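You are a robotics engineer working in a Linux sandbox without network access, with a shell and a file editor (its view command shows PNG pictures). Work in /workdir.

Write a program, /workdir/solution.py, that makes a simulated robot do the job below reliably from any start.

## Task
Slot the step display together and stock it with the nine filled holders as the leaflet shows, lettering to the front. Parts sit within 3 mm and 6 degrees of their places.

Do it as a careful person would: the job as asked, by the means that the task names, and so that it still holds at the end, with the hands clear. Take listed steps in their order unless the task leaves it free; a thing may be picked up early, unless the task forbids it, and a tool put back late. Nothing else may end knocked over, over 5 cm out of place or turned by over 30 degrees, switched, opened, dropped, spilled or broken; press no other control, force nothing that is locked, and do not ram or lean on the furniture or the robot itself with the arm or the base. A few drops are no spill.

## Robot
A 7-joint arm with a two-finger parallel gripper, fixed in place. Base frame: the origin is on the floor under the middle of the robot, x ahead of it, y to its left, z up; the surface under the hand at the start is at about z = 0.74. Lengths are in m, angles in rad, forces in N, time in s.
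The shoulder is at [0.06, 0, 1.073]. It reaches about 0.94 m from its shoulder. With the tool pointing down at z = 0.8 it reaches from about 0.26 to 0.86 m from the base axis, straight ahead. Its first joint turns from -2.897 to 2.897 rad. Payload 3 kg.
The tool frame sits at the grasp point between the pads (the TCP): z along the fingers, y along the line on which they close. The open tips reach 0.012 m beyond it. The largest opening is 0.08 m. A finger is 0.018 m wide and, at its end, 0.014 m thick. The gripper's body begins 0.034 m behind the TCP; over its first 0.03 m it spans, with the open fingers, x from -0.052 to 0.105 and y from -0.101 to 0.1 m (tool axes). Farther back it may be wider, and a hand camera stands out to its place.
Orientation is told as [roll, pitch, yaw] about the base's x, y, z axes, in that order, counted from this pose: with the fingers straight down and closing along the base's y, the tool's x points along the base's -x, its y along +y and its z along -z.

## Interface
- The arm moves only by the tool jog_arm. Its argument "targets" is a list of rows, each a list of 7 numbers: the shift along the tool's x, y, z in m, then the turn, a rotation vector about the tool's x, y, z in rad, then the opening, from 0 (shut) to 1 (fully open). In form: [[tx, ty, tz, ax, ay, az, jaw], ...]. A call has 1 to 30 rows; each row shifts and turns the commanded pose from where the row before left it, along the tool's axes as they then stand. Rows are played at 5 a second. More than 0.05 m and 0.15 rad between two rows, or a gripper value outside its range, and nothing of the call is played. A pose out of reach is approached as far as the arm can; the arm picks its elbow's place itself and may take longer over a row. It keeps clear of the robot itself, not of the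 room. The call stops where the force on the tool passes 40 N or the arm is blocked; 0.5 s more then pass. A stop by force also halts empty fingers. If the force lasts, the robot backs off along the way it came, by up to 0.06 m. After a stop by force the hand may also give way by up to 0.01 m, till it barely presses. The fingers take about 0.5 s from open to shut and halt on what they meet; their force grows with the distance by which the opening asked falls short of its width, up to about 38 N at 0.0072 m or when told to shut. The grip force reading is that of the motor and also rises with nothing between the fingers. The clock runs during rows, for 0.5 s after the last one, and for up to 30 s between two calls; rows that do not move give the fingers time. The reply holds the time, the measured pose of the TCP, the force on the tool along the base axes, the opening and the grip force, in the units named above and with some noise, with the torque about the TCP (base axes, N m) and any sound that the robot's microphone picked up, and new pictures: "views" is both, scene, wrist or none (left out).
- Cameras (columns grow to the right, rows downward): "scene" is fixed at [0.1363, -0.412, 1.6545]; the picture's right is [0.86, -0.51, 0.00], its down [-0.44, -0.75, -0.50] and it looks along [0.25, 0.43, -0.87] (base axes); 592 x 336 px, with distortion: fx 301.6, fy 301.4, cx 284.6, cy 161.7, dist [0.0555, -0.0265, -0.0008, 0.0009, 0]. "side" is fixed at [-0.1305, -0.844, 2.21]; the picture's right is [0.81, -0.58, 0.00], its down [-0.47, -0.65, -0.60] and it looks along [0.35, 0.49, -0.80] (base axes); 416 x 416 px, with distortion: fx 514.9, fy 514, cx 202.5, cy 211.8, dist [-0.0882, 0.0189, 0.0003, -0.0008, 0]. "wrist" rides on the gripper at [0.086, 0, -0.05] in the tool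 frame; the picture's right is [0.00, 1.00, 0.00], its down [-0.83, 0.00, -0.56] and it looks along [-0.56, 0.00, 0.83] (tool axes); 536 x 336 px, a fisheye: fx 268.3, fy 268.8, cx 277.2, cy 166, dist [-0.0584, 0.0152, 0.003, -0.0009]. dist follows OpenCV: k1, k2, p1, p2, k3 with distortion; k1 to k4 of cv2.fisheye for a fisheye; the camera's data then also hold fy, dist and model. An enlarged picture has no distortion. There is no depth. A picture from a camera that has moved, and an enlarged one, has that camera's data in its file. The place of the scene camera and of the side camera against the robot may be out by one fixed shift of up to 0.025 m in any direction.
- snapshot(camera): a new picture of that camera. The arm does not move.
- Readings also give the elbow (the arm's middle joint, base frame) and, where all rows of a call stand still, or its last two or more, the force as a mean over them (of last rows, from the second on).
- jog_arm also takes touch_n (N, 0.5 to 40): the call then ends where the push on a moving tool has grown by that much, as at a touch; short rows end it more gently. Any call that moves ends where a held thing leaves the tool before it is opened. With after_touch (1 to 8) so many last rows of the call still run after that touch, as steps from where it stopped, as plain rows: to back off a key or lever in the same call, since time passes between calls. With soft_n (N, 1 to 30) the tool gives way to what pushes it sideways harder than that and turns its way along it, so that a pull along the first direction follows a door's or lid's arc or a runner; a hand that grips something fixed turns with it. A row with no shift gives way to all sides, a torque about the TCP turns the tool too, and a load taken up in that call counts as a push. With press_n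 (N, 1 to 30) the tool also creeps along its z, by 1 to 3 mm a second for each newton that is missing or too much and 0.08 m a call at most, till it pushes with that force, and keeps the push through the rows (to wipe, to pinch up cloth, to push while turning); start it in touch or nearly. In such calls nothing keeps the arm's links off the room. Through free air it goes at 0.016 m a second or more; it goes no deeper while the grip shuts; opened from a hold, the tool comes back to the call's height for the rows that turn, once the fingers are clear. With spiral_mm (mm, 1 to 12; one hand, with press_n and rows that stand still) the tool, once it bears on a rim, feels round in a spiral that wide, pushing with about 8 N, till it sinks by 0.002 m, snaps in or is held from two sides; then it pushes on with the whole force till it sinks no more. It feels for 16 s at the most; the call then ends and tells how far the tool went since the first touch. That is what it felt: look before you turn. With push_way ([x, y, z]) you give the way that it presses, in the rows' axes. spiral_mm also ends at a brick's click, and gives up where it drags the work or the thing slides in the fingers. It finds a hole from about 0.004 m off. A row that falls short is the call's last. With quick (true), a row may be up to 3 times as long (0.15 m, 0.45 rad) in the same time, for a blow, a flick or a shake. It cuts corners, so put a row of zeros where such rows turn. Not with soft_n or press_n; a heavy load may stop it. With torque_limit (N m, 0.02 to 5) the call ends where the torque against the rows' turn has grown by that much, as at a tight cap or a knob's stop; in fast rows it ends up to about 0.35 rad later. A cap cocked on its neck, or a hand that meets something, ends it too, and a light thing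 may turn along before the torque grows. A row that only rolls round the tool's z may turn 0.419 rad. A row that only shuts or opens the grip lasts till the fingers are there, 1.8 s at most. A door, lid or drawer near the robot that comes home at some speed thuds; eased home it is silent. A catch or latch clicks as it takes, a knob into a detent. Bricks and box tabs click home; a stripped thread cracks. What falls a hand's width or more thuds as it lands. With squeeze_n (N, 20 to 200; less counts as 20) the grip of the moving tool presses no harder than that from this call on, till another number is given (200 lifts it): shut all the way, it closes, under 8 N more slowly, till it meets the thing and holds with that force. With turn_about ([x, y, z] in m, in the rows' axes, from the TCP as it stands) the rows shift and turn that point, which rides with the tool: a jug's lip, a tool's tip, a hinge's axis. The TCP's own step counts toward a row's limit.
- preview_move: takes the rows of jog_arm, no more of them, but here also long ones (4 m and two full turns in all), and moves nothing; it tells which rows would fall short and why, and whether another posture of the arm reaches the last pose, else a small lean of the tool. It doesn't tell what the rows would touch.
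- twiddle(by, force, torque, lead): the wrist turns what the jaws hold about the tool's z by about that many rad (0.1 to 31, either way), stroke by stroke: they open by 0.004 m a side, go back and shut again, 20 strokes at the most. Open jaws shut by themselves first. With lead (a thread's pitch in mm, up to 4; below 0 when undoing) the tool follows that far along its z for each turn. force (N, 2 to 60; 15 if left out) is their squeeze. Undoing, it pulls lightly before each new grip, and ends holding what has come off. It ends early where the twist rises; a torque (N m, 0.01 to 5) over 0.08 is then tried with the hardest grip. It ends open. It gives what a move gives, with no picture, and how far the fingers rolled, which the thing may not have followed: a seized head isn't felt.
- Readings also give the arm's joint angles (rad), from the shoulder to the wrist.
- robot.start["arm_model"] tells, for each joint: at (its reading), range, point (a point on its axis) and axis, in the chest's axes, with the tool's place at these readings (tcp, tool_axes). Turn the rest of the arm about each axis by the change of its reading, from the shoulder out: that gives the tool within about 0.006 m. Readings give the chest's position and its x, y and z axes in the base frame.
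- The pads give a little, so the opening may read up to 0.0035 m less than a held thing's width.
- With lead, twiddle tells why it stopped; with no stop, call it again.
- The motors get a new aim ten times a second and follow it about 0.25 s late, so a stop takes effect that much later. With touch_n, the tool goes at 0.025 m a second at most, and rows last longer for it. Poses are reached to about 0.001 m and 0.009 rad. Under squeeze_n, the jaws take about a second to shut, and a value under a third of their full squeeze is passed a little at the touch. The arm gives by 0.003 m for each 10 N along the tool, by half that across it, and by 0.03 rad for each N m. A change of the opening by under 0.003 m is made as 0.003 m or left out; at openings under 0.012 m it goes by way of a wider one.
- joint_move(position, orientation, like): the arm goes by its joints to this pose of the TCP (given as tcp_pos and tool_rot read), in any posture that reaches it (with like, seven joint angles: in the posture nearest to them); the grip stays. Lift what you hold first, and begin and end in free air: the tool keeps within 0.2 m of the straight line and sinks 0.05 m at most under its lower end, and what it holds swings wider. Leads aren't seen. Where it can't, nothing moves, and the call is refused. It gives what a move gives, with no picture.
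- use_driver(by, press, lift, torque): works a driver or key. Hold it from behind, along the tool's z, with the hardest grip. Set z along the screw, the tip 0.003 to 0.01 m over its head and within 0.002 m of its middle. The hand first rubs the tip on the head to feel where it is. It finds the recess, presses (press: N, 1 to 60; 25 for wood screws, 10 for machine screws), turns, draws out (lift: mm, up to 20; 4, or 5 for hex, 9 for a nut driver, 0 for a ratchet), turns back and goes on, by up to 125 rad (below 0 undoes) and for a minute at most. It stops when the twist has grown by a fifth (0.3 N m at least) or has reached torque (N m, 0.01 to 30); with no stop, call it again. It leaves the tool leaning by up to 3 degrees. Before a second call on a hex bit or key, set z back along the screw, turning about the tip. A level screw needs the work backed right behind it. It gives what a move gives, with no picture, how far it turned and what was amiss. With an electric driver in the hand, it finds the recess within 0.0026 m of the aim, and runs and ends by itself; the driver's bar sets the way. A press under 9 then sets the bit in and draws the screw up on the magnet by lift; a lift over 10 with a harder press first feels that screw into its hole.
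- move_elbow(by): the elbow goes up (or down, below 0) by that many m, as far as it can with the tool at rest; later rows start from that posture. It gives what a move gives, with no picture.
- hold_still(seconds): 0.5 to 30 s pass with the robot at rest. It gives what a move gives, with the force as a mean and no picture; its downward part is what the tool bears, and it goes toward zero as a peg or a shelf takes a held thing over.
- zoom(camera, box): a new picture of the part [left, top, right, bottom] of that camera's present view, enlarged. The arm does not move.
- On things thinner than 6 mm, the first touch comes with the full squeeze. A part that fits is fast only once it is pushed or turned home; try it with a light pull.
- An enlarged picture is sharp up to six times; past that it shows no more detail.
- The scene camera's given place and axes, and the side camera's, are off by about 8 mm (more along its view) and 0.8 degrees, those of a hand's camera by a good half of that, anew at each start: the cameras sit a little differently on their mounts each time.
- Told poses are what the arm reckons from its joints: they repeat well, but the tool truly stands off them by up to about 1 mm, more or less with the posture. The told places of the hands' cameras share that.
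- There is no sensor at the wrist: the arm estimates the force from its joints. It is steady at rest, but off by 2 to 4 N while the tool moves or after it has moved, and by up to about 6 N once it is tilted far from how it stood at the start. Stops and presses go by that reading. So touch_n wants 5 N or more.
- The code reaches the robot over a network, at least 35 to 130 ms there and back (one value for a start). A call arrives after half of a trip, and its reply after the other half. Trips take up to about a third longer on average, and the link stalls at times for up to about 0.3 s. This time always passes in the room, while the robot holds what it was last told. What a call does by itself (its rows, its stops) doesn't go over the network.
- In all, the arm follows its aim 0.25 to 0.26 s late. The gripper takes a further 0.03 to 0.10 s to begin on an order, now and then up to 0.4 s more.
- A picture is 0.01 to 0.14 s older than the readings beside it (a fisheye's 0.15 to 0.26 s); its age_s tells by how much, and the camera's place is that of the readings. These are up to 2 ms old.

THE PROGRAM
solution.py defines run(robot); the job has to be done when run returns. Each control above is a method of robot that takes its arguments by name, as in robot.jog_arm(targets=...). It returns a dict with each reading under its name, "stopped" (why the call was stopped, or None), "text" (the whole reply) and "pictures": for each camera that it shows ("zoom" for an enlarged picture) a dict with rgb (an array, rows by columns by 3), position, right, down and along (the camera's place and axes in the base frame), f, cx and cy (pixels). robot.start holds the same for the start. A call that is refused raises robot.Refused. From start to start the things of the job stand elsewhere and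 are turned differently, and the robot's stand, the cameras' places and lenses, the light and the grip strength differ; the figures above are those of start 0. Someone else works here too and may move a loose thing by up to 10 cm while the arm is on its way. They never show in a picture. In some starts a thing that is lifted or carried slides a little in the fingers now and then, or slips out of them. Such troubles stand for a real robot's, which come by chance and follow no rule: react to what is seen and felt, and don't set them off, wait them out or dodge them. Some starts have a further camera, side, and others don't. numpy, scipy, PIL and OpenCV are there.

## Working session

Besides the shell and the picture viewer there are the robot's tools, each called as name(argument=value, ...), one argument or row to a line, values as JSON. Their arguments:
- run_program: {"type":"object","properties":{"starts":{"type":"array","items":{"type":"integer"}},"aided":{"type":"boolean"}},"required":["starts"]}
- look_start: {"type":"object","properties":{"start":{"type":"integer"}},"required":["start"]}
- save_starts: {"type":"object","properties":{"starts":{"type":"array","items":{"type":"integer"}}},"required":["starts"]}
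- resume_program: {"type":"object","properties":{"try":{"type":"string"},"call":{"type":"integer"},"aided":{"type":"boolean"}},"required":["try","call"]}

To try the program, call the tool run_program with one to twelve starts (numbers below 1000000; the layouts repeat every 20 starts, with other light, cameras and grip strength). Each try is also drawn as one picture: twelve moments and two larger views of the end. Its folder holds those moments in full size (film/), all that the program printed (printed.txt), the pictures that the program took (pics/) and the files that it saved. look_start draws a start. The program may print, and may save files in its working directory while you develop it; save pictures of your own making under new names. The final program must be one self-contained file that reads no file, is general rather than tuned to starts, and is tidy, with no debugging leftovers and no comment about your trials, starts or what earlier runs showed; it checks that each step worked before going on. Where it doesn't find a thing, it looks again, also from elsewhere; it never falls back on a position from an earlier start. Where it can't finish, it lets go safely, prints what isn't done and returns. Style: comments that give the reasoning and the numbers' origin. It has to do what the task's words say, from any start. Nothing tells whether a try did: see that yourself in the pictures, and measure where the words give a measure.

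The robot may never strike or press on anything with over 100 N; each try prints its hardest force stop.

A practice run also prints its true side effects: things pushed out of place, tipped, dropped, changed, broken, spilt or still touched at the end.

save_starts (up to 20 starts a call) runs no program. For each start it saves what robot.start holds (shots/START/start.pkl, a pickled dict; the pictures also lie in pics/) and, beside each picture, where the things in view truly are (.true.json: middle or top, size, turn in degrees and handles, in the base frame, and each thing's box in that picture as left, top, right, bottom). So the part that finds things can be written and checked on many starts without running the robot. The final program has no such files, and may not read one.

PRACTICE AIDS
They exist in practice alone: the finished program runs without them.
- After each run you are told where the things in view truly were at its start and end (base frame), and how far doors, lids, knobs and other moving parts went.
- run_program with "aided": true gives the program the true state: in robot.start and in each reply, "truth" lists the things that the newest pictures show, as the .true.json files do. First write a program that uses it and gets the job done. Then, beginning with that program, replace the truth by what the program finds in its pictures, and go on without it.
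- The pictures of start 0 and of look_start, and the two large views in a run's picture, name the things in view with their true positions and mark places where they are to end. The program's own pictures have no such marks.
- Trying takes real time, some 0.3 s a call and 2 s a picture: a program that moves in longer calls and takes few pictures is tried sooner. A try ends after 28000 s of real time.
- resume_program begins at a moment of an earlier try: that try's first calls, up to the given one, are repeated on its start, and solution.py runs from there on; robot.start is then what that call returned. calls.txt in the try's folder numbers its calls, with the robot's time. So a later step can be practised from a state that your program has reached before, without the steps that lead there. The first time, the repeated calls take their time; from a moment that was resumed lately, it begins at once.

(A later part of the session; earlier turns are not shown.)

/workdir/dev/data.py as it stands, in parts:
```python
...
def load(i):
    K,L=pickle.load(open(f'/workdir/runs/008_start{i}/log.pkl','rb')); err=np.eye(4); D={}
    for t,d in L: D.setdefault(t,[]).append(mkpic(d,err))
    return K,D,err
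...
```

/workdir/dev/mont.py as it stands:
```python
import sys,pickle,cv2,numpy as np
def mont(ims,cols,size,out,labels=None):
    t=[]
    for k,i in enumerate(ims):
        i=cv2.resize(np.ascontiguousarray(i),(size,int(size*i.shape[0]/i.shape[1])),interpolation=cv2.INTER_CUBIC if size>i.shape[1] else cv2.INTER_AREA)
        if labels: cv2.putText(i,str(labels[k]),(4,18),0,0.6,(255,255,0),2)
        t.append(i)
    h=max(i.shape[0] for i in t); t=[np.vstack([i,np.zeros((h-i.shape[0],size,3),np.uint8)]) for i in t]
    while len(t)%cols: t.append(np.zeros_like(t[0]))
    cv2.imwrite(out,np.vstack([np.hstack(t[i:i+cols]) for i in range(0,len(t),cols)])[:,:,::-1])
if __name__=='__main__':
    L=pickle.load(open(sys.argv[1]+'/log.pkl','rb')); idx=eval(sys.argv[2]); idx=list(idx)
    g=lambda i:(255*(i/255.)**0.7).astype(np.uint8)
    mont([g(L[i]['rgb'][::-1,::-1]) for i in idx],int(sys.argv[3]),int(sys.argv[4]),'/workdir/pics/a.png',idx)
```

```bash
cd /workdir && ls -la . src dev && cat src/a_basics.py src/b_shapes.py src/c_camera.py
```

```text
.:
total 48
drwxr-xr-x  9 agent agent  4096 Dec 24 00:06 .
drwxr-xr-x 22 root  root   4096 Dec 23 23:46 ..
drwxr-xr-x  2 agent agent  4096 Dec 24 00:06 __pycache__
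drwxr-xr-x  2 agent agent  4096 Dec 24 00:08 dev
drwxr-xr-x  2 agent agent  4096 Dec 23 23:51 pics
drwxr-xr-x 18 agent agent  4096 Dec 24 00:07 runs
drwxr-xr-x 22 agent agent  4096 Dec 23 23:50 shots
-rw-r--r--  1 agent agent 10004 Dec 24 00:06 solution.py
drwxr-xr-x  2 agent agent  4096 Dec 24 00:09 src
drwxr-xr-x  3 agent agent  4096 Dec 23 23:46 start0

dev:
total 40
drwxr-xr-x 2 agent agent 4096 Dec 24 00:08 .
drwxr-xr-x 9 agent agent 4096 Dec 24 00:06 ..
-rw-r--r-- 1 agent agent 1270 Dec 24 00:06 collect.py
-rw-r--r-- 1 agent agent 2493 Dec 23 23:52 common.py
-rw-r--r-- 1 agent agent 1452 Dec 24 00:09 data.py
-rw-r--r-- 1 agent agent 4297 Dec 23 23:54 geo.py
-rw-r--r-- 1 agent agent 1793 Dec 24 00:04 ik.py
-rwxr-xr-x 1 agent agent  126 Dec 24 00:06 mk.sh
-rw-r--r-- 1 agent agent  899 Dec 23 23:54 mont.py

src:
total 44
drwxr-xr-x 2 agent agent  4096 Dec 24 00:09 .
drwxr-xr-x 9 agent agent  4096 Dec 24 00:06 ..
-rw-r--r-- 1 agent agent  1601 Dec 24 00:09 a_basics.py
-rw-r--r-- 1 agent agent  7481 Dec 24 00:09 b_shapes.py
-rw-r--r-- 1 agent agent  2241 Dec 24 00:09 c_camera.py
-rw-r--r-- 1 agent agent 12165 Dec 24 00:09 d_vision.py
-rw-r--r-- 1 agent agent  5180 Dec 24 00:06 e_arm.py
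"""Slot the step display together and stock it, as its leaflet shows."""
import itertools

import cv2
import numpy as np
from scipy.ndimage import gaussian_filter1d, maximum_filter
from scipy.optimize import least_squares
from scipy.spatial.transform import Rotation

# ------------------------------------------------------------------ poses
# Lengths are in mm and angles in rad; a pose is a 4 x 4 matrix.


def pose(shift=(0, 0, 0), turn=(0, 0, 0)):
    result = np.eye(4)
    result[:3, :3] = Rotation.from_rotvec(turn).as_matrix()
    result[:3, 3] = shift
    return result


def inverse(frame):
    return np.linalg.inv(frame)


def transform(frame, points):
    return np.asarray(points, float) @ frame[:3, :3].T + frame[:3, 3]


def difference(first, second):
    """Shift and turn that lead from first to second, in the axes of first."""
    step = inverse(first) @ second
    return np.r_[step[:3, 3], Rotation.from_matrix(step[:3, :3]).as_rotvec()]


def nudged(frame, step):
    return frame @ pose(step[:3], step[3:])


def raised(frame, height):
    return pose((0, 0, height)) @ frame


def at_height(frame, z):
    return raised(frame, z - frame[2, 3])


def heading(frame):
    return np.arctan2(-frame[0, 1], frame[1, 1])


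def norm(vector):
    return np.linalg.norm(vector, axis=-1)


FINGERS_DOWN = np.diag([-1.0, 1.0, -1.0, 1.0])


def tool_pose(position, yaw, pitch=0.0, roll=0.0):
    """At yaw 0 the camera is on the -x side; a positive pitch lifts it."""
    turn = Rotation.from_euler("xyz", [roll, pitch, yaw]).as_rotvec()
    return pose(position, turn) @ FINGERS_DOWN


# ------------------------------------------------------------------- parts
# The kit's sizes, measured in calibrated pictures. In each part's own frame
# z is up and x points to the back of the finished display.

MAT_Z = 746.0           # the table at about 740 plus the mat; the base refines it
BASE_THICKNESS = 12.0
PANEL_Y = 93.0          # slots, rail notches and shelf slots, from the middle
STEP_X = (-56.0, 0.0, 56.0)
STEP_Z = (30.0, 58.0, 86.0)
NOTCH_X = -19.0         # a rail's notch, from the middle of its step
POCKET_Y = (-58.0, 0.0, 58.0)
POCKET_DEPTH = 4.5
SHELF_THICKNESS = 9.0
HEADER_X = 16.3         # the plane of a holder's header card
HOLDER_BODY, HOLDER_HEIGHT = 74.0, 116.0
CHAMFER = 0.9


def box(x, y, z):
    return np.array([sorted(x), sorted(y), sorted(z)], float).T


def around(middle, width):
    return middle - width / 2, middle + width / 2


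def carve(blocks, holes):
    """The boxes that are left of the blocks once the holes are cut."""
    for hole in holes:
        pieces = []
        for block in blocks:
            if (hole[0] >= block[1]).any() or (hole[1] <= block[0]).any():
                pieces.append(block)
                continue
            rest = block.copy()
            for axis, side in itertools.product(range(3), range(2)):
                if rest[0, axis] < hole[side, axis] < rest[1, axis]:
                    pieces.append(rest.copy())
                    pieces[-1][1 - side, axis] = rest[side, axis] = hole[side, axis]
        blocks = pieces
    return blocks


def box_edges(block, spacing):
    """Points along each edge of a box, clear of its corners, and their axis."""
    for axis in range(3):
        length = block[1, axis] - block[0, axis]
        if length < 3:
            continue
        others = [other for other in range(3) if other != axis]
        along = np.linspace(block[0, axis] + 1.4, block[1, axis] - 1.4,
                            max(int(length / spacing), 3))
        for corner in set(itertools.product(*block[:, others].T)):
            points = np.empty((len(along), 3))
            points[:, axis], points[:, others] = along, corner
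            yield points, axis


class Shape:
    """A solid made of boxes, with points on the edges that a camera can see.

    outward points diagonally out of the solid at each such edge. A print is
    a flat box whose outline shows. chamfered(points, axis) picks the edges
    that show as two lines.
    """

    def __init__(self, name, boxes, symmetric, prints=(), chamfered=None, spacing=3.0):
        self.name, self.boxes, self.symmetric = name, np.array(boxes), symmetric
        low, high = self.boxes[:, 0].min(axis=0), self.boxes[:, 1].max(axis=0)
        self.corners = np.array(list(itertools.product(*zip(low, high))))
        found = []
        for points, axis in (edge for block in boxes for edge in box_edges(block, spacing)):
            diagonals = np.insert([[1, 1], [1, -1], [-1, 1], [-1, -1]], axis, 0, axis=1)
            filled = self.contains(points[:, None] + 0.02 * diagonals)
            convex = filled.sum(axis=1) == 1
            points, outward = points[convex], -diagonals[filled[convex].argmax(axis=1)]
            if len(points) and chamfered and chamfered(points[0], axis):
                found += [(points - CHAMFER * outward * side, axis, outward)
                          for side in np.delete(np.eye(3), axis, axis=0)]
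            else:
                found.append((points, axis, outward))
        found += [(points, axis, 0 * points)
                  for block in prints for points, axis in box_edges(block, spacing)]
        self.points = np.vstack([points for points, _, _ in found])
        self.tangents = np.vstack([0 * points + np.eye(3)[axis] for points, axis, _ in found])
        self.outward = np.vstack([outward for _, _, outward in found])

    def contains(self, points, margin=0.0):
        points = points[..., None, :]
        inside = (points > self.boxes[:, 0] - margin) & (points < self.boxes[:, 1] + margin)
        return inside.all(axis=-1).any(axis=-1)


def end_slots(length, z):
    return [box(around(0, length), around(y, 6.7), z) for y in (-PANEL_Y, PANEL_Y)]


def panel_shape():
    ply = around(0, 6)
    steps = list(zip(STEP_X, STEP_Z))
    blocks = [box(around(x, 56), ply, (0, z)) for x, z in steps]
    notches = [box(around(x + NOTCH_X, 4.7), ply, (z - 13, z)) for x, z in steps]
    tabs = [box(around(x, 20), ply, (z, z + 8.5)) for x, z in steps]
    tabs.append(box(around(0, 140), ply, (-8, 0)))
    # Tabs and notches have lead-ins; the steps' own corners are square.
    return Shape("side panel", carve(blocks, notches) + tabs, False, spacing=2.0,
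                 chamfered=lambda point, axis: axis == 1 and abs(point[0]) not in (28, 84))


def holder_shape():
    width = around(0, 51)
    sleeve = carve([box((-16.4, 16.4), width, (0, HOLDER_BODY))],
                   [box((-15.6, 15.6), width, (0.8, HOLDER_BODY - 0.8))])
    header = box(around(HEADER_X, 1.4), width, (HOLDER_BODY, 100))
    shape = Shape("holder", sleeve + [header], False, prints=HOLDER_PRINTS, spacing=2.0)
    # The header ends in a scalloped crown: it hides things but has no straight edge.
    straight = shape.points[:, 2] != 100
    for name in ("points", "tangents", "outward"):
        setattr(shape, name, getattr(shape, name)[straight])
    crown = [box(around(HEADER_X, 1.4), around(0, span), (100, top))
             for span, top in ((46, 105), (33, 111), (13, HOLDER_HEIGHT))]
    shape.boxes = np.vstack([shape.boxes, crown, [box((-12, 12), (-21, 21), (1, 73))]])  # the bottle
    shape.corners[shape.corners[:, 2] > 0, 2] = HOLDER_HEIGHT
    return shape


# The coloured fields on a holder's top, front and header.
HOLDER_PRINTS = [box((-12.4, 12.4), (-22, 22), (74.1, 74.1)),
                 box((-16.5, -16.5), (-22, 22), (3, 71)),
                 box((15.5, 15.5), (-22, 22), (74.1, 105.4))]
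# Origins: the middle of the top face, but a panel's shoulder and a holder's foot.
BASE = Shape("base", carve([box((-92, 92), (-112, 112), (-BASE_THICKNESS, 0))],
                           end_slots(140.7, (-9, 0))), True)
RAIL = Shape("rail", carve([box((-2, 2), (-104, 104), (-26, 0))], end_slots(4, (-26, -13))), True,
             chamfered=lambda point, axis: axis == 0 and abs(point[1]) < 104)
SHELF = Shape("shelf", carve([box((-27, 27), (-106, 106), (-SHELF_THICKNESS, 0))],
                             end_slots(20.7, (-SHELF_THICKNESS, 0))
                             + [box((-17.5, 17.5), around(y, 53), (-POCKET_DEPTH, 0))
                                for y in POCKET_Y]), True)
PANEL, HOLDER = panel_shape(), holder_shape()


class Part:
    def __init__(self, shape, where, support=0.0):
        self.shape, self.pose, self.support = shape, where, support
        self.colour = None
        self.seat = None    # its place in the base's frame, once it sits there

    @property
    def corners(self):
        return transform(self.pose, self.shape.corners)

    @property
    def middle(self):
        return self.corners.mean(axis=0)


def hand_boxes(gap):
    """Finger tips, finger roots and palm in the tool frame, a little generous."""
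    half = gap / 2
    fingers = [block for side in (-1, 1) for block in (
        box((-9.5, 9.5), (side * half, side * (half + 14.5)), (-9, 12.5)),
        box((-11, 11), (side * (half + 6), side * (half + 27)), (-34, -9)))]
    return np.array(fingers + [box((-22, 22), (-101, 101), (-64, -34))])


# ---------------------------------------------------------------- pictures


class Picture:
    """A picture with its lens. error is the camera's true pose in its told one."""

    def __init__(self, shot, error, tool=None, gap=0.0):
        self.rgb = np.ascontiguousarray(shot["rgb"])
        self.told = np.eye(4)
        axes = np.array([shot["right"], shot["down"], shot["along"]]).T
        self.told[:3, :3] = Rotation.from_matrix(axes).as_matrix()
        self.told[:3, 3] = 1000 * np.array(shot["position"])
        self.focal = np.array([shot["f"], shot.get("fy", shot["f"])])
        self.middle = np.array([shot["cx"], shot["cy"]])
        self.model, self.dist = shot.get("model"), shot.get("dist")
        self.error, self.tool, self.gap = error, tool, gap

    @property
    def pose(self):
        return self.told @ self.error

    @property
    def edge_noise(self):
        """The slope (levels per px) that grain alone rarely reaches."""
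        green = self.rgb[::4, :, 1].astype(float)
        return 1.0 + 0.9 * np.minimum(abs(green[:, 2:] - green[:, :-2]), 6).mean()

    def project(self, points, camera=None):
        local = transform(inverse(self.pose if camera is None else camera), points)
        flat = local[..., :2] / np.maximum(local[..., 2:], 1.0)
        if self.model == "fisheye":
            radius = np.maximum(norm(flat), 1e-9)[..., None]
            angle = np.arctan(radius)
            flat = flat / radius * angle * np.polyval([*self.dist[::-1], 1], angle ** 2)
        elif self.model:
            # The polynomial only holds inside the field of view.
            square = np.minimum(norm(flat) ** 2, 1.5)[..., None]
            flat = flat * (1 + self.dist[0] * square + self.dist[1] * square ** 2)
        return flat * self.focal + self.middle

    def contains(self, pixels, margin=3):
        size = np.array(self.rgb.shape[1::-1])
        return ((pixels >= margin) & (pixels <= size - 1 - margin)).all(axis=-1)

    def colours(self, pixels):
        """Interpolated colours at a table (rows x columns x 2) of pixels."""
        return cv2.remap(self.rgb.astype(np.float32), pixels.astype(np.float32), None,
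                         cv2.INTER_LINEAR, borderMode=cv2.BORDER_REPLICATE)
```

```bash
cd /workdir && cat src/d_vision.py src/e_arm.py
```

```text
# ------------------------------------------------------------------ vision


def hidden(eye, points, frame, boxes):
    """Which points one of the boxes, given in that frame, hides from the eye."""
    back = inverse(frame)
    eye = transform(back, eye)
    rays = transform(back, points) - eye
    rays = np.where(abs(rays) < 1e-9, 1e-9, rays)[:, None]
    first, second = (boxes[:, 0] + 0.01 - eye) / rays, (boxes[:, 1] - 0.01 - eye) / rays
    enter, leave = np.minimum(first, second).max(axis=2), np.maximum(first, second).min(axis=2)
    return ((enter < leave) & (enter < 1) & (leave > 0)).any(axis=1)


def visible(picture, points, parts):
    seen = picture.contains(picture.project(points))
    solids = [(part.pose, part.shape.boxes) for part in parts]
    for frame, boxes in solids + [(picture.tool, hand_boxes(picture.gap))]:
        seen[seen] = ~hidden(picture.pose[:3, 3], points[seen], frame, boxes)
    return seen


def visible_edges(picture, part, others):
    """A part's edge points in view, their normals in the picture, and px per mm."""
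    points = transform(part.pose, part.shape.points)
    seen = visible(picture, points, [part, *others])
    ahead = transform(part.pose, part.shape.points + 0.5 * part.shape.tangents)
    points, along = points[seen], picture.project(ahead[seen]) - picture.project(points[seen])
    scale = picture.focal[0] / transform(inverse(picture.pose), points)[:, 2]
    side_on = norm(along) > 0.12 * scale
    normals = along[:, ::-1] * (-1, 1) / np.maximum(norm(along), 1e-9)[:, None]
    return points[side_on], normals[side_on], scale[side_on]


def slopes(image):
    return [cv2.Sobel(image, cv2.CV_32F, *order, scale=1 / 8) for order in ((1, 0), (0, 1))]


def edge_field(picture, cell):
    """Edge directions as doubled angles, of length 1 where clear, cell px to a cell."""
    image = cv2.GaussianBlur(picture.rgb.astype(np.float32), None, max(0.35 * cell, 0.8))
    dx, dy = slopes(np.log(image + 25))
    strength = (dx ** 2 + dy ** 2).sum(axis=2, keepdims=True)
    field = np.dstack([(dx ** 2 - dy ** 2).sum(axis=2), 2 * (dx * dy).sum(axis=2)])
    field /= strength + 12 * np.median(strength) + 1e-7
    return cv2.GaussianBlur(field, None, 0.4 * cell)


def likely_poses(part, pictures, others, pivot, span, count=3):
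    """The best poses on a grid of shifts and turns (up to span) about the pivot."""
    radius = norm(part.corners - pivot[:3, 3]).max() * 0.7
    reach = np.array(span) * ([1] * 3 + [radius] * 3)
    # About 5000 poses, but no finer than the refinement's own reach.
    step = max((np.prod(2 * reach[reach > 0]) / 5000) ** (1 / (reach > 0).sum()), 0.8)
    axes = [np.linspace(-end, end, 2 * int(np.ceil(mm / step)) + 1) for end, mm in zip(span, reach)]
    grid = np.stack(np.meshgrid(*axes, indexing="ij"), axis=-1)
    steps = grid.reshape(-1, 6)
    turns = Rotation.from_rotvec(steps[:, 3:]).as_matrix().transpose(0, 2, 1)
    score = np.zeros(len(steps))
    for picture in pictures:
        points, normals, scale = visible_edges(picture, part, others)
        if len(points) < 8:
            continue
        thin = len(points) // 200 + 1
        moved = transform(inverse(pivot), points[::thin]) @ turns + steps[:, None, :3]
        pixels = picture.project(moved, inverse(pivot) @ picture.pose).astype(np.float32)
        field = cv2.remap(edge_field(picture, step * np.median(scale)), pixels, None, cv2.INTER_LINEAR)
        nx, ny = normals[::thin].T
        score += thin * (field[..., 0] @ (nx ** 2 - ny ** 2) + field[..., 1] @ (2 * nx * ny))
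    table = score.reshape(grid.shape[:-1]).squeeze()
    peaks = np.flatnonzero(table == maximum_filter(table, 3))
    return [nudged(pivot, steps[index]) @ inverse(pivot) @ part.pose
            for index in peaks[np.argsort(-score[peaks])[:count]]]


def edge_crossings(picture, pixels, normals, reach):
    """Where edges cross the normals (px, to a fraction), and their strength over noise."""
    offsets = np.arange(-np.ceil(reach) - 3, np.ceil(reach) + 3.1, 0.5)
    line = pixels[:, None] + offsets[:, None] * normals[:, None]
    along = normals[:, None, ::-1] * (-1, 1)
    profile = np.mean([picture.colours(line + shift * along) for shift in (-2, -1, 0, 1, 2)], axis=0)
    slope = 2 * norm(gaussian_filter1d(profile, 1.5, axis=1, order=1))
    before, here, after = slope[:, :-2], slope[:, 1:-1], slope[:, 2:]
    peak = (here > before) & (here >= after)
    fraction = 0.25 * (before - after) / np.minimum(before - 2 * here + after, -1e-6)
    return offsets[1:-1] + fraction * peak, peak * here / picture.edge_noise


def refine(part, pictures, others, pivot, expected, spread):
    """Fit a part's pose to the edges in the pictures.

    spread tells how far it may well be from the expected pose, along and
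    about the pivot's axes. Each model point is drawn to the edges near it,
    within a window that narrows; support is the share that ends on one.
    """
    probes = [pose(shift) for shift in 0.05 * np.eye(3)]
    probes += [pose(turn=turn) for turn in 0.0005 * np.eye(3)]
    sizes = np.repeat([0.05, 0.0005], 3)
    prior = np.diag(1 / np.square(spread))
    for windows in ((1.0, 0.7, 0.5, 0.4), (0.4, 0.3, 0.2, 0.2, 0.2)):
        so_far = difference(pivot, part.pose @ inverse(expected) @ pivot)
        views = []
        for picture in pictures:
            points, normals, scale = visible_edges(picture, part, others)
            if len(points) < 4:
                continue
            pixels = picture.project(points)
            moves = [picture.project(transform(pivot @ probe @ inverse(pivot), points)) - pixels
                     for probe in probes]
            jacobian = (np.array(moves) * normals).sum(axis=2).T / sizes
            reach = min(3 * windows[0] * scale.max(), 40)
            views.append((jacobian, scale, *edge_crossings(picture, pixels, normals, reach)))
        step, part.support = np.zeros(6), 0.0
        if not views:
            return part
        for window in windows:
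            matrix, vector, shares = prior.copy(), -prior @ so_far, []
            for jacobian, scale, offsets, strength in views:
                width = np.hypot(window * scale, 0.55)
                near = np.exp(-0.5 * ((offsets - (jacobian @ step)[:, None]) / width[:, None]) ** 2)
                pull = near * strength ** 2 + 1e-12
                target = (pull * offsets).sum(axis=1) / pull.sum(axis=1)
                shares.append((near * strength ** 4 / (1 + strength ** 4)).max(axis=1))
                # Neighbouring points share their errors, so each counts for little.
                weight = shares[-1] / (2 * width) ** 2
                matrix += jacobian.T * weight @ jacobian
                vector += jacobian.T * weight @ target
            step = np.linalg.solve(matrix, vector)
        part.pose = nudged(pivot, step) @ inverse(pivot) @ part.pose
        shares = np.concatenate(shares)
        part.support = shares.sum() / (len(shares) + 10)
    return part


def locate(part, pictures, others, span, spread, pivot=None):
    """A copy of the part where the pictures show it, near where it is thought to be."""
    pivot = pose(part.middle, (0, 0, heading(part.pose))) if pivot is None else pivot
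    others = [other for other in others if other is not part]
    starts = likely_poses(part, pictures, others, pivot, span) + [part.pose]
    fits = [refine(Part(part.shape, start), pictures, others, pivot, part.pose, spread)
            for start in starts]
    return max(fits, key=lambda fit: fit.support)


class Plan:
    """Views from above of a rectangle on the table, made from several pictures."""

    def __init__(self, pictures, frame, size, cell):
        self.pictures, self.frame, self.cell = pictures, at_height(frame, 0), cell
        self.x, self.y = (np.arange(-side / 2, side / 2, cell) for side in size)
        self.rises = {}

    def layers(self, z):
        """Each picture laid on the plane at height z, and where it covers that."""
        grid = np.stack(np.meshgrid(self.x, self.y, [z]), axis=-1)[:, :, 0]
        points = transform(self.frame, grid)
        for picture in self.pictures:
            pixels = picture.project(points)
            yield picture.colours(pixels), picture.contains(pixels)

    def rise(self, z):
        """The way in which red rises: top faces are redder than sides and mat.

        Edges that do lie at this height fall together in all pictures.
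        """
        if z not in self.rises:
            total, views = 0.0, 0.5
            for colours, covered in self.layers(z):
                red = cv2.GaussianBlur(np.log(colours[..., 0] + 20), None, 0.6)
                slope = np.array(slopes(red))
                total = total + covered * slope / np.sqrt((slope ** 2).sum(axis=0) + 0.06 ** 2)
                views = views + covered
            self.rises[z] = np.pad(total / views, ((0, 0), (90, 90), (90, 90))).astype(np.float32)
        return self.rises[z]

    def matches(self, shape, resting, count):
        """The poses where the shape's top edges fit best, lying as in resting."""
        points, outward = transform(resting, shape.points), shape.outward @ resting[:3, :3].T
        clear = ~hidden(np.array([0, 0, 1e6]), points + (0, 0, 0.1) - 0.1 * outward * (1, 1, 0),
                        resting, shape.boxes)
        top = np.flatnonzero((outward[:, 2] > 0.5) & clear)
        top = top[::len(top) // 120 + 1]
        period = np.pi if shape.symmetric and resting[2, 2] ** 2 > 0.5 else 2 * np.pi
        yaws = np.arange(0, period, 1.3 * self.cell / norm(points[top, :2]).max())
        rows, columns = len(self.y), len(self.x)
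        best, best_yaw = np.zeros((rows, columns), np.float32), np.zeros((rows, columns))
        for yaw in yaws:
            turn, score = pose(turn=(0, 0, yaw)), np.zeros((rows, columns), np.float32)
            for (x, y, z), out in zip(transform(turn, points[top]), transform(turn, outward[top])):
                row, column = 90 + round(y / self.cell), 90 + round(x / self.cell)
                window = self.rise(round(z))[:, row:row + rows, column:column + columns]
                for axis in range(2):
                    cv2.scaleAdd(window[axis], -out[axis] / len(top), score, score)
            best_yaw[score > best] = yaw
            best = np.maximum(best, score)
        peaks = np.argwhere((best == maximum_filter(best, 2 * int(8 / self.cell) + 1)) & (best > 0.1))
        peaks = peaks[np.argsort(-best[tuple(peaks.T)])[:count]]
        return [Part(shape, self.frame @ pose((self.x[c], self.y[r], 0), (0, 0, best_yaw[r, c])) @ resting,
                     best[r, c]) for r, c in peaks]


def standing(shape, floor):
    return pose((0, 0, floor - shape.corners[:, 2].min()))


def calibrate(base, pictures, error):
    """Find the hand camera's true mount and the base's pose from views all round it.

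    The base is fitted in each view alone; then one mount and one level base
    are sought that put its corners where those fits saw them.
    """
    fits = [locate(base, [picture], [], (16, 16, 14, 0, 0, 0.03), (20, 20, 20, 0.03, 0.03, 0.05))
            for picture in pictures]
    fits = [locate(fit, [picture], [], (3, 3, 6, 0, 0, 0), (20, 20, 20, 0.03, 0.03, 0.05))
            for fit, picture in zip(fits, pictures)]
    top = BASE.corners[BASE.corners[:, 2] == 0]
    seen = [(picture, picture.project(transform(fit.pose, top)))
            for fit, picture in zip(fits, pictures) if fit.support > 0.45]
    if len(seen) < 4:
        return False

    def misses(values):
        corners = transform(base.pose @ pose(values[6:9], (0, 0, values[9])), top)
        return np.ravel([picture.project(corners, nudged(picture.told, values[:6])) - pixels
                         for picture, pixels in seen])

    found = least_squares(misses, np.zeros(10), loss="soft_l1", f_scale=0.5, x_scale="jac")
    error[:] = nudged(np.eye(4), found.x[:6])
    base.pose = base.pose @ pose(found.x[6:9], (0, 0, found.x[9]))
    note("calib", [f.support for f in fits], found.x[:6] * [1, 1, 1, 1e3, 1e3, 1e3], np.median(abs(found.fun)), abs(found.fun).max())  #D
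    return np.median(abs(found.fun)) < 0.6


# --------------------------------------------------------------------- arm

SHOULDER = np.array([60.0, 0.0, 1073.0])
FULL_OPENING = 80.0
# The hand camera's nominal mount, from the robot's data.
MOUNT = np.array([[0, -0.8271, -0.5621, 86.0],
                  [1, 0, 0, 0],
                  [0, -0.5621, 0.8271, -50.0],
                  [0, 0, 0, 1]])


def bearing(position):
    return np.arctan2(position[1] - SHOULDER[1], position[0] - SHOULDER[0])


def wrist_angles(tool):
    """Roll, pitch and yaw, the yaw unwound the way the last joint must take it.

    That joint allows yaws of -2.08 to 3.65 from the arm's bearing, so the
    cut lies in the middle of the sector it can't pass.
    """
    roll, pitch, yaw = Rotation.from_matrix((tool @ FINGERS_DOWN)[:3, :3]).as_euler("xyz")
    cut = bearing(tool[:3, 3]) - 2.36
    return np.array([roll, pitch, cut + (yaw - cut) % (2 * np.pi)])


def stretch(tool):
    """Shoulder-to-wrist distance. The wrist is 207 behind the TCP and 88 aside."""
    axis = tool[:3, 2]
    line = tool[:3, 3] - 207 * axis - SHOULDER
    along = line @ axis
    return np.hypot(along, norm(line - along * axis) - 88)


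def reachable(tool, spare=0.0):
    """Upper arm and forearm add up to 719; a straight elbow steers badly."""
    yaw = wrist_angles(tool)[2] - bearing(tool[:3, 3] - 207 * tool[:3, 2])
    return 200 + spare < stretch(tool) < 714 - spare and -2.03 < yaw < 3.6


class Arm:
    """Absolute moves on top of jog_arm, and pictures from the hand camera."""

    def __init__(self, robot):
        self.robot = robot
        self.camera_error = np.eye(4)
        self.shift_bias, self.turn_bias = np.zeros(3), np.zeros(3)
        self.reply = robot.hold_still(seconds=0.5)
        self.settled = True
        self.wide = self.picture(robot.snapshot(camera="wrist")["pictures"]["wrist"])
        self.aim = self.wide.tool
        self.opening = self.gap

    @property
    def gap(self):
        return 1000 * self.reply["finger_gap"]

    @property
    def tool(self):
        """The measured TCP pose, made to agree with the hand camera's readings."""
        roll, pitch, yaw = self.reply["tool_rot"]
        position = 1000 * np.array(self.reply["tcp_pos"]) + self.shift_bias
        return pose(position, self.turn_bias) @ tool_pose((0, 0, 0), yaw, pitch, roll)

    def go(self, *goals, step=40.0, rest=0, **options):
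        """Move through the goals, step mm a row. Gives the reason of a stop, or None."""
        way = [self.aim]
        for goal in goals:
            start, end = (np.r_[p[:3, 3], wrist_angles(p)] for p in (way[-1], goal))
            change = end - start
            count = int(np.ceil(max(norm(change[:3]) / step, norm(change[3:]) / 0.12, 1) - 1e-6))
            for share in np.arange(1, count + 1) / count:
                *position, roll, pitch, yaw = start + share * change
                way.append(tool_pose(position, yaw, pitch, roll))
        way += [way[-1]] * rest
        scale = np.array([1e-3] * 3 + [1] * 3)
        jaw = min(self.opening / FULL_OPENING, 1.0)
        rows = [[*(difference(a, b) * scale).tolist(), jaw] for a, b in zip(way, way[1:])]
        self.settled = False
        for first in range(0, len(rows), 30):
            self.reply = self.robot.jog_arm(targets=rows[first:first + 30], **options)
            if self.reply["stopped"]:
                self.aim = self.tool
                return self.reply["stopped"]
        self.aim, self.settled = way[-1], rest >= 3
        return None

    def set_opening(self, opening):
        self.opening = opening
        return self.go(rest=4)

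    def picture(self, shot):
        picture = Picture(shot, self.camera_error, gap=self.gap)
        picture.tool = picture.told @ inverse(MOUNT)
        measured = self.tool
        self.shift_bias += picture.tool[:3, 3] - measured[:3, 3]
        self.turn_bias += Rotation.from_matrix(picture.tool[:3, :3] @ measured[:3, :3].T).as_rotvec()
        return picture

    def look(self, points, margin=8):
        """An enlarged picture that frames the points. Pictures lag, so rest first."""
        if not self.settled:
            self.reply, self.settled = self.robot.hold_still(seconds=0.6), True
        size = np.array(self.wide.rgb.shape[1::-1])
        pixels = self.wide.project(points, self.tool @ MOUNT @ self.camera_error)
        low = np.clip(pixels.min(axis=0) - margin, 0, size - 40)
        high = np.clip(pixels.max(axis=0) + margin, low + 40, size)
        box = [int(value) for value in (*low, *high)]
        return self.picture(self.robot.zoom(camera="wrist", box=box)["pictures"]["zoom"])


def viewpoint(target, distance, yaw, pitch):
    """The tool pose that sees the target in the part of the view clear of the fingers.

    That is 0.42 rad from the tool's z. Where the arm is too short, the view
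    is taken flatter, which brings the wrist in.
    """
    sight = np.array([-np.sin(0.42), 0, np.cos(0.42)])
    for change in sorted(np.arange(-1.0, 1.01, 0.05), key=abs):
        tool = tool_pose(target, yaw, pitch + change) @ pose(-MOUNT[:3, 3] - distance * sight)
        if reachable(tool, spare=15):
            return tool
    return None
```

```bash
cd /workdir && cat dev/mk.sh dev/collect.py dev/data.py dev/ik.py
```

```text
#!/bin/bash
# usage: mk.sh [dev suffix files]
cd /workdir; cat src/*.py "$@" > solution.py; python3 -m py_compile solution.py
def run(robot):
    import pickle
    b=[t for t in robot.start['truth'] if t['name']=='name board'][0]
    K=pose(np.array(b['centre'])*1000*[1,1,0],(0,0,np.radians(b['yaw']+90)))@pose((202,0,758)); ky=heading(K)
    arm=Arm(robot); L=[]
    def ring(c,r): return [c+np.array([r*np.cos(a),r*np.sin(a),0]) for a in np.arange(12)*np.pi/6]
    def view(tag,c,r,d,yaw,pitch):
        T=viewpoint(c,d,yaw,pitch)
        s=arm.go(T,rest=3); p=arm.look(ring(c,r)); print(tag,s,np.round(T[:3,3]),np.round(wrist_angles(T),2),np.round(difference(T,p.tool)*[1,1,1,1e3,1e3,1e3],1),arm.reply['joint angles'],p.focal[0])
        L.append((tag,dict(p.__dict__)))
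    for y in (240,0,-240):
        c=transform(K,(-70,y,0))
        for yaw,pitch in ((ky,0.0),(ky,0.5))[::1 if y else -1]: view('survey',c,190,420,yaw,pitch)
    c=K[:3,3];az=bearing(c)
    for yaw,pitch,d in ((-1.57,0,360),(-1.57,.55,300),(0,0,240),(1.57,.55,300),(1.57,0,360),(3.1,.4,330)):
        view('calib',c,135,d,az+yaw,pitch)
    arm.go(viewpoint(transform(K,(120,0,40)),380,ky,-.3)); arm.set_opening(6)
    L.append(('leaflet',dict(arm.look(ring(transform(K,(170,-30,40)),150)).__dict__)))
    L.append(('fingers',dict(arm.look(ring(arm.tool[:3,3],22)).__dict__)))
    pickle.dump((K,L),open('log.pkl','wb'))
import sys,glob,pickle,importlib.util,json
import numpy as np, cv2
np.set_printoptions(suppress=True,linewidth=200,precision=2)
sys.path.insert(0,'/workdir/dev')
from mont import mont
exec(compile(''.join(open(f).read() for f in sorted(glob.glob('/workdir/src/*.py'))),'/tmp/all_src.py','exec'))
open('/tmp/all_src.py','w').write(''.join(open(f).read() for f in sorted(glob.glob('/workdir/src/*.py'))))
def mkpic(d,err=None):
    p=Picture.__new__(Picture); p.__dict__.update(d)
    if isinstance(p.rgb,bytes): p.rgb=cv2.imdecode(np.frombuffer(p.rgb,np.uint8),1)
    if err is not None: p.error=err
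    return p
def load(i):
    K,L=pickle.load(open(f'/workdir/runs/008_start{i}/log.pkl','rb')); err=np.eye(4); D={}
    for t,d in L: D.setdefault(t,[]).append(mkpic(d,err))
    return K,D,err
S8=[0,1,3,6,8,10,13,16,17,19]
def note(*a): print(*[np.round(x,2) if isinstance(x,(list,tuple,np.ndarray,float,np.floating)) else x for x in a])
U=np.array([1,1,1,1e3,1e3,1e3])
def draw(p,parts,others=(),sc=2,flip=True):
    im=cv2.resize(p.rgb,None,fx=sc,fy=sc,interpolation=cv2.INTER_CUBIC);im=(255*(im/255.)**0.7).astype(np.uint8)
    for k,part in enumerate(parts):
        pts,n,s=visible_edges(p,part,[o for o in [*parts,*others] if o is not part])
        for u in (p.project(pts)+.5)*sc-.5: cv2.circle(im,tuple((u*16).astype(int).tolist()),12,[(255,0,0),(0,255,0),(0,0,255),(255,0,255)][k%4],-1,cv2.LINE_AA,4)
    return im[::-1,::-1] if flip else im
import numpy as np,pickle,json
from scipy.spatial.transform import Rotation as Rot
from scipy.optimize import least_squares
M=pickle.load(open('/workdir/shots/0/start.pkl','rb'))['arm_model']
def fk(q):
    R=np.eye(3);t=np.zeros(3)
    for a,p,d in zip(M['axis'],M['point'],q-np.array(M['at'])):
        r=Rot.from_rotvec(np.array(a)*d).as_matrix(); t=t+R@(p-r@p);R=R@r
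    return (R@M['tcp']+t+[0,0,1.073])*1000,R@np.array(M['tool_axes']).T
def ik(p,R,yaw):
    az=np.arctan2(p[1],p[0]-60);lo,hi=np.array(M['range']).T
    q0=np.clip([az,.5,0,1.5,0,1.1,az-yaw],lo+.05,hi-.05)
    def f(q):
        a,b=fk(q);return np.r_[a-p,Rot.from_matrix(b@R.T).as_rotvec()*200,.05*q[2]]
    r=least_squares(f,q0,bounds=(lo+.02,hi-.02),max_nfev=60);return r.x,np.linalg.norm(r.fun[:6])
def kit(i):
    th=json.load(open(f'/workdir/shots/{i%20}/pics/000_side.true.json'))['things']+json.load(open(f'/workdir/shots/{i%20}/pics/000_scene.true.json'))['things']
    b=[t for t in th if t['name']=='name board'][0];a=np.radians(b['yaw']+90)
    R=Rot.from_euler('z',a).as_matrix();return np.array(b['centre'])*1000*[1,1,0]+R@[202,0,758],R,a
if __name__=='__main__':
  for i in (1,4,5,7,11,16,6):
    o,K,a=kit(i);print('start',i)
    for name,P,yaws in (('p1',[33,206,76],(-90,90)),('p2',[78,206,76],(-90,90)),('L',[56,93,100],(0,180)),('R',[56,-93,100],(0,180)),('hold',[72,58,230],(-90,90)),('shelf',[-34,268,12],(0,))):
        s=name
        for y in yaws:
            s+=f' | {y}:'
            for t in (0,.15,.3,.45):
                yaw=a+np.radians(y);R=Rot.from_euler('xyz',[0,t if y<=0 else -t,yaw]).as_matrix()@np.diag([-1,1,-1])
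                q,e=ik(o+K@P,R,yaw); s+=f' q4={q[3]:.2f},q3={q[2]:.1f}' if e<.3 else f' X{e:.0f}'
                if name in('hold','shelf'):break
        print('  ',s)
```

View /workdir/start0/pics/000_scene.png

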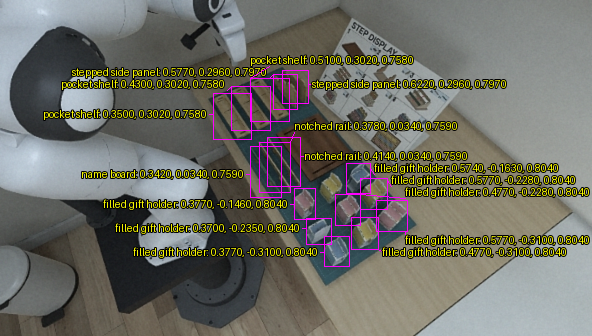

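```bash
cd /workdir && cat dev/mont.py; cat > /tmp/t1.py <<'E'
import sys; sys.path.insert(0,'/workdir/dev')
from data import *
K,D,err=load(0)
mont([p.rgb[::-1,::-1] for p in D['survey']+D['leaflet']+D['fingers']],4,(480,480),'/workdir/pics/m1.png')
ims=[]
for i in range(20):
    s=pickle.load(open(f'/workdir/shots/{i}/start.pkl','rb'))
    ims.append(s['pictures']['scene']['rgb']); print(i,list(s['pictures']),s['tcp_pos'],s['tool_rot'],s['pictures']['scene']['position'])
mont(ims,4,(480,272),'/workdir/pics/m2.png')
E
python3 /tmp/t1.py
```

```text
import sys,pickle,cv2,numpy as np
def mont(ims,cols,size,out,labels=None):
    t=[]
    for k,i in enumerate(ims):
        i=cv2.resize(np.ascontiguousarray(i),(size,int(size*i.shape[0]/i.shape[1])),interpolation=cv2.INTER_CUBIC if size>i.shape[1] else cv2.INTER_AREA)
        if labels: cv2.putText(i,str(labels[k]),(4,18),0,0.6,(255,255,0),2)
        t.append(i)
    h=max(i.shape[0] for i in t); t=[np.vstack([i,np.zeros((h-i.shape[0],size,3),np.uint8)]) for i in t]
    while len(t)%cols: t.append(np.zeros_like(t[0]))
    cv2.imwrite(out,np.vstack([np.hstack(t[i:i+cols]) for i in range(0,len(t),cols)])[:,:,::-1])
if __name__=='__main__':
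    L=pickle.load(open(sys.argv[1]+'/log.pkl','rb')); idx=eval(sys.argv[2]); idx=list(idx)
    g=lambda i:(255*(i/255.)**0.7).astype(np.uint8)
    mont([g(L[i]['rgb'][::-1,::-1]) for i in idx],int(sys.argv[3]),int(sys.argv[4]),'/workdir/pics/a.png',idx)Traceback (most recent call last):
  File "/tmp/t1.py", line 4, in <module>
    mont([p.rgb[::-1,::-1] for p in D['survey']+D['leaflet']+D['fingers']],4,(480,480),'/workdir/pics/m1.png')
    ~~~~^^^^^^^^^^^^^^^^^^^^^^^^^^^^^^^^^^^^^^^^^^^^^^^^^^^^^^^^^^^^^^^^^^^^^^^^^^^^^^^^^^^^^^^^^^^^^^^^^^^^^^
  File "/workdir/dev/mont.py", line 5, in mont
    i=cv2.resize(np.ascontiguousarray(i),(size,int(size*i.shape[0]/i.shape[1])),interpolation=cv2.INTER_CUBIC if size>i.shape[1] else cv2.INTER_AREA)
                                                   ~~~~~~~~~~~~~~~^~~~~~~~~~~
TypeError: unsupported operand type(s) for /: 'tuple' and 'int'
```

```bash
cd /workdir && sed -i 's/(480,480)/480/; s/(480,272)/480/' /tmp/t1.py && python3 /tmp/t1.py
```

```text
0 ['scene', 'wrist', 'side'] [0.3708, 0.2679, 1.07] [0.0, 0.0, 0.0] [ 0.14 -0.41  1.65]
1 ['scene', 'wrist', 'side'] [0.3887, 0.1319, 1.0682] [0.0, 0.0, 0.0] [ 0.63 -0.1   1.43]
2 ['scene', 'wrist', 'side'] [0.0225, 0.4935, 1.0416] [0.002, 0.002, 0.002] [ 0.24 -0.37  1.89]
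3 ['scene', 'wrist', 'side'] [0.4281, 0.2367, 1.0655] [0.0, 0.0, 0.002] [-0.03 -0.55  1.36]
4 ['scene', 'wrist', 'side'] [0.3003, 0.4366, 1.0618] [0.0, 0.0, 0.0] [0.68 0.   1.58]
5 ['scene', 'wrist', 'side'] [0.2426, 0.4485, 0.9976] [0.0, 0.0, 0.0] [ 0.6  -0.28  1.36]
6 ['scene', 'wrist', 'side'] [0.1547, 0.3721, 1.0883] [0.0, 0.0, 0.0] [ 0.27 -0.38  1.88]
7 ['scene', 'wrist', 'side'] [0.2012, 0.3159, 1.0397] [0.0, 0.0, 0.0] [ 0.51 -0.38  1.8 ]
8 ['scene', 'wrist', 'side'] [0.4387, 0.2076, 1.0453] [0.0, 0.0, 0.002] [-0.15  0.5   1.62]
9 ['scene', 'wrist', 'side'] [0.3931, 0.3526, 1.0446] [0.0, -0.002, 0.002] [-0.24  0.59  1.61]
10 ['scene', 'wrist', 'side'] [0.4002, 0.274, 1.0234] [0.0, 0.0, 0.0] [-0.27  0.46  1.57]
11 ['scene', 'wrist', 'side'] [0.0521, 0.441, 1.0002] [0.0, 0.0, -0.002] [ 0.58 -0.31  1.45]
12 ['scene', 'wrist', 'side'] [0.2495, 0.3657, 1.0369] [0.0, 0.0, 0.0] [ 0.84 -0.65  1.54]
13 ['scene', 'wrist', 'side'] [0.4159, 0.3745, 0.9993] [0.0, 0.0, 0.0] [-0.27  0.49  1.63]
14 ['scene', 'wrist', 'side'] [0.0842, 0.3735, 1.0022] [0.002, 0.0, 0.0] [ 0.55 -0.22  1.47]
15 ['scene', 'wrist', 'side'] [0.1653, 0.4477, 1.0631] [-0.002, 0.0, 0.0] [ 0.71 -0.2   1.41]
16 ['scene', 'wrist', 'side'] [0.4376, 0.21, 0.9914] [0.0, 0.0, 0.0] [ 0.22 -0.47  1.47]
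17 ['scene', 'wrist', 'side'] [0.4106, 0.38, 0.9871] [0.0, 0.002, -0.002] [ 0.22 -0.6   1.4 ]
18 ['scene', 'wrist', 'side'] [0.143, 0.4632, 1.0871] [-0.002, -0.002, 0.007] [ 0.72 -0.15  1.54]
19 ['scene', 'wrist', 'side'] [0.5109, 0.083, 1.0292] [0.002, 0.0, -0.002] [0.85 0.18 1.51]
```

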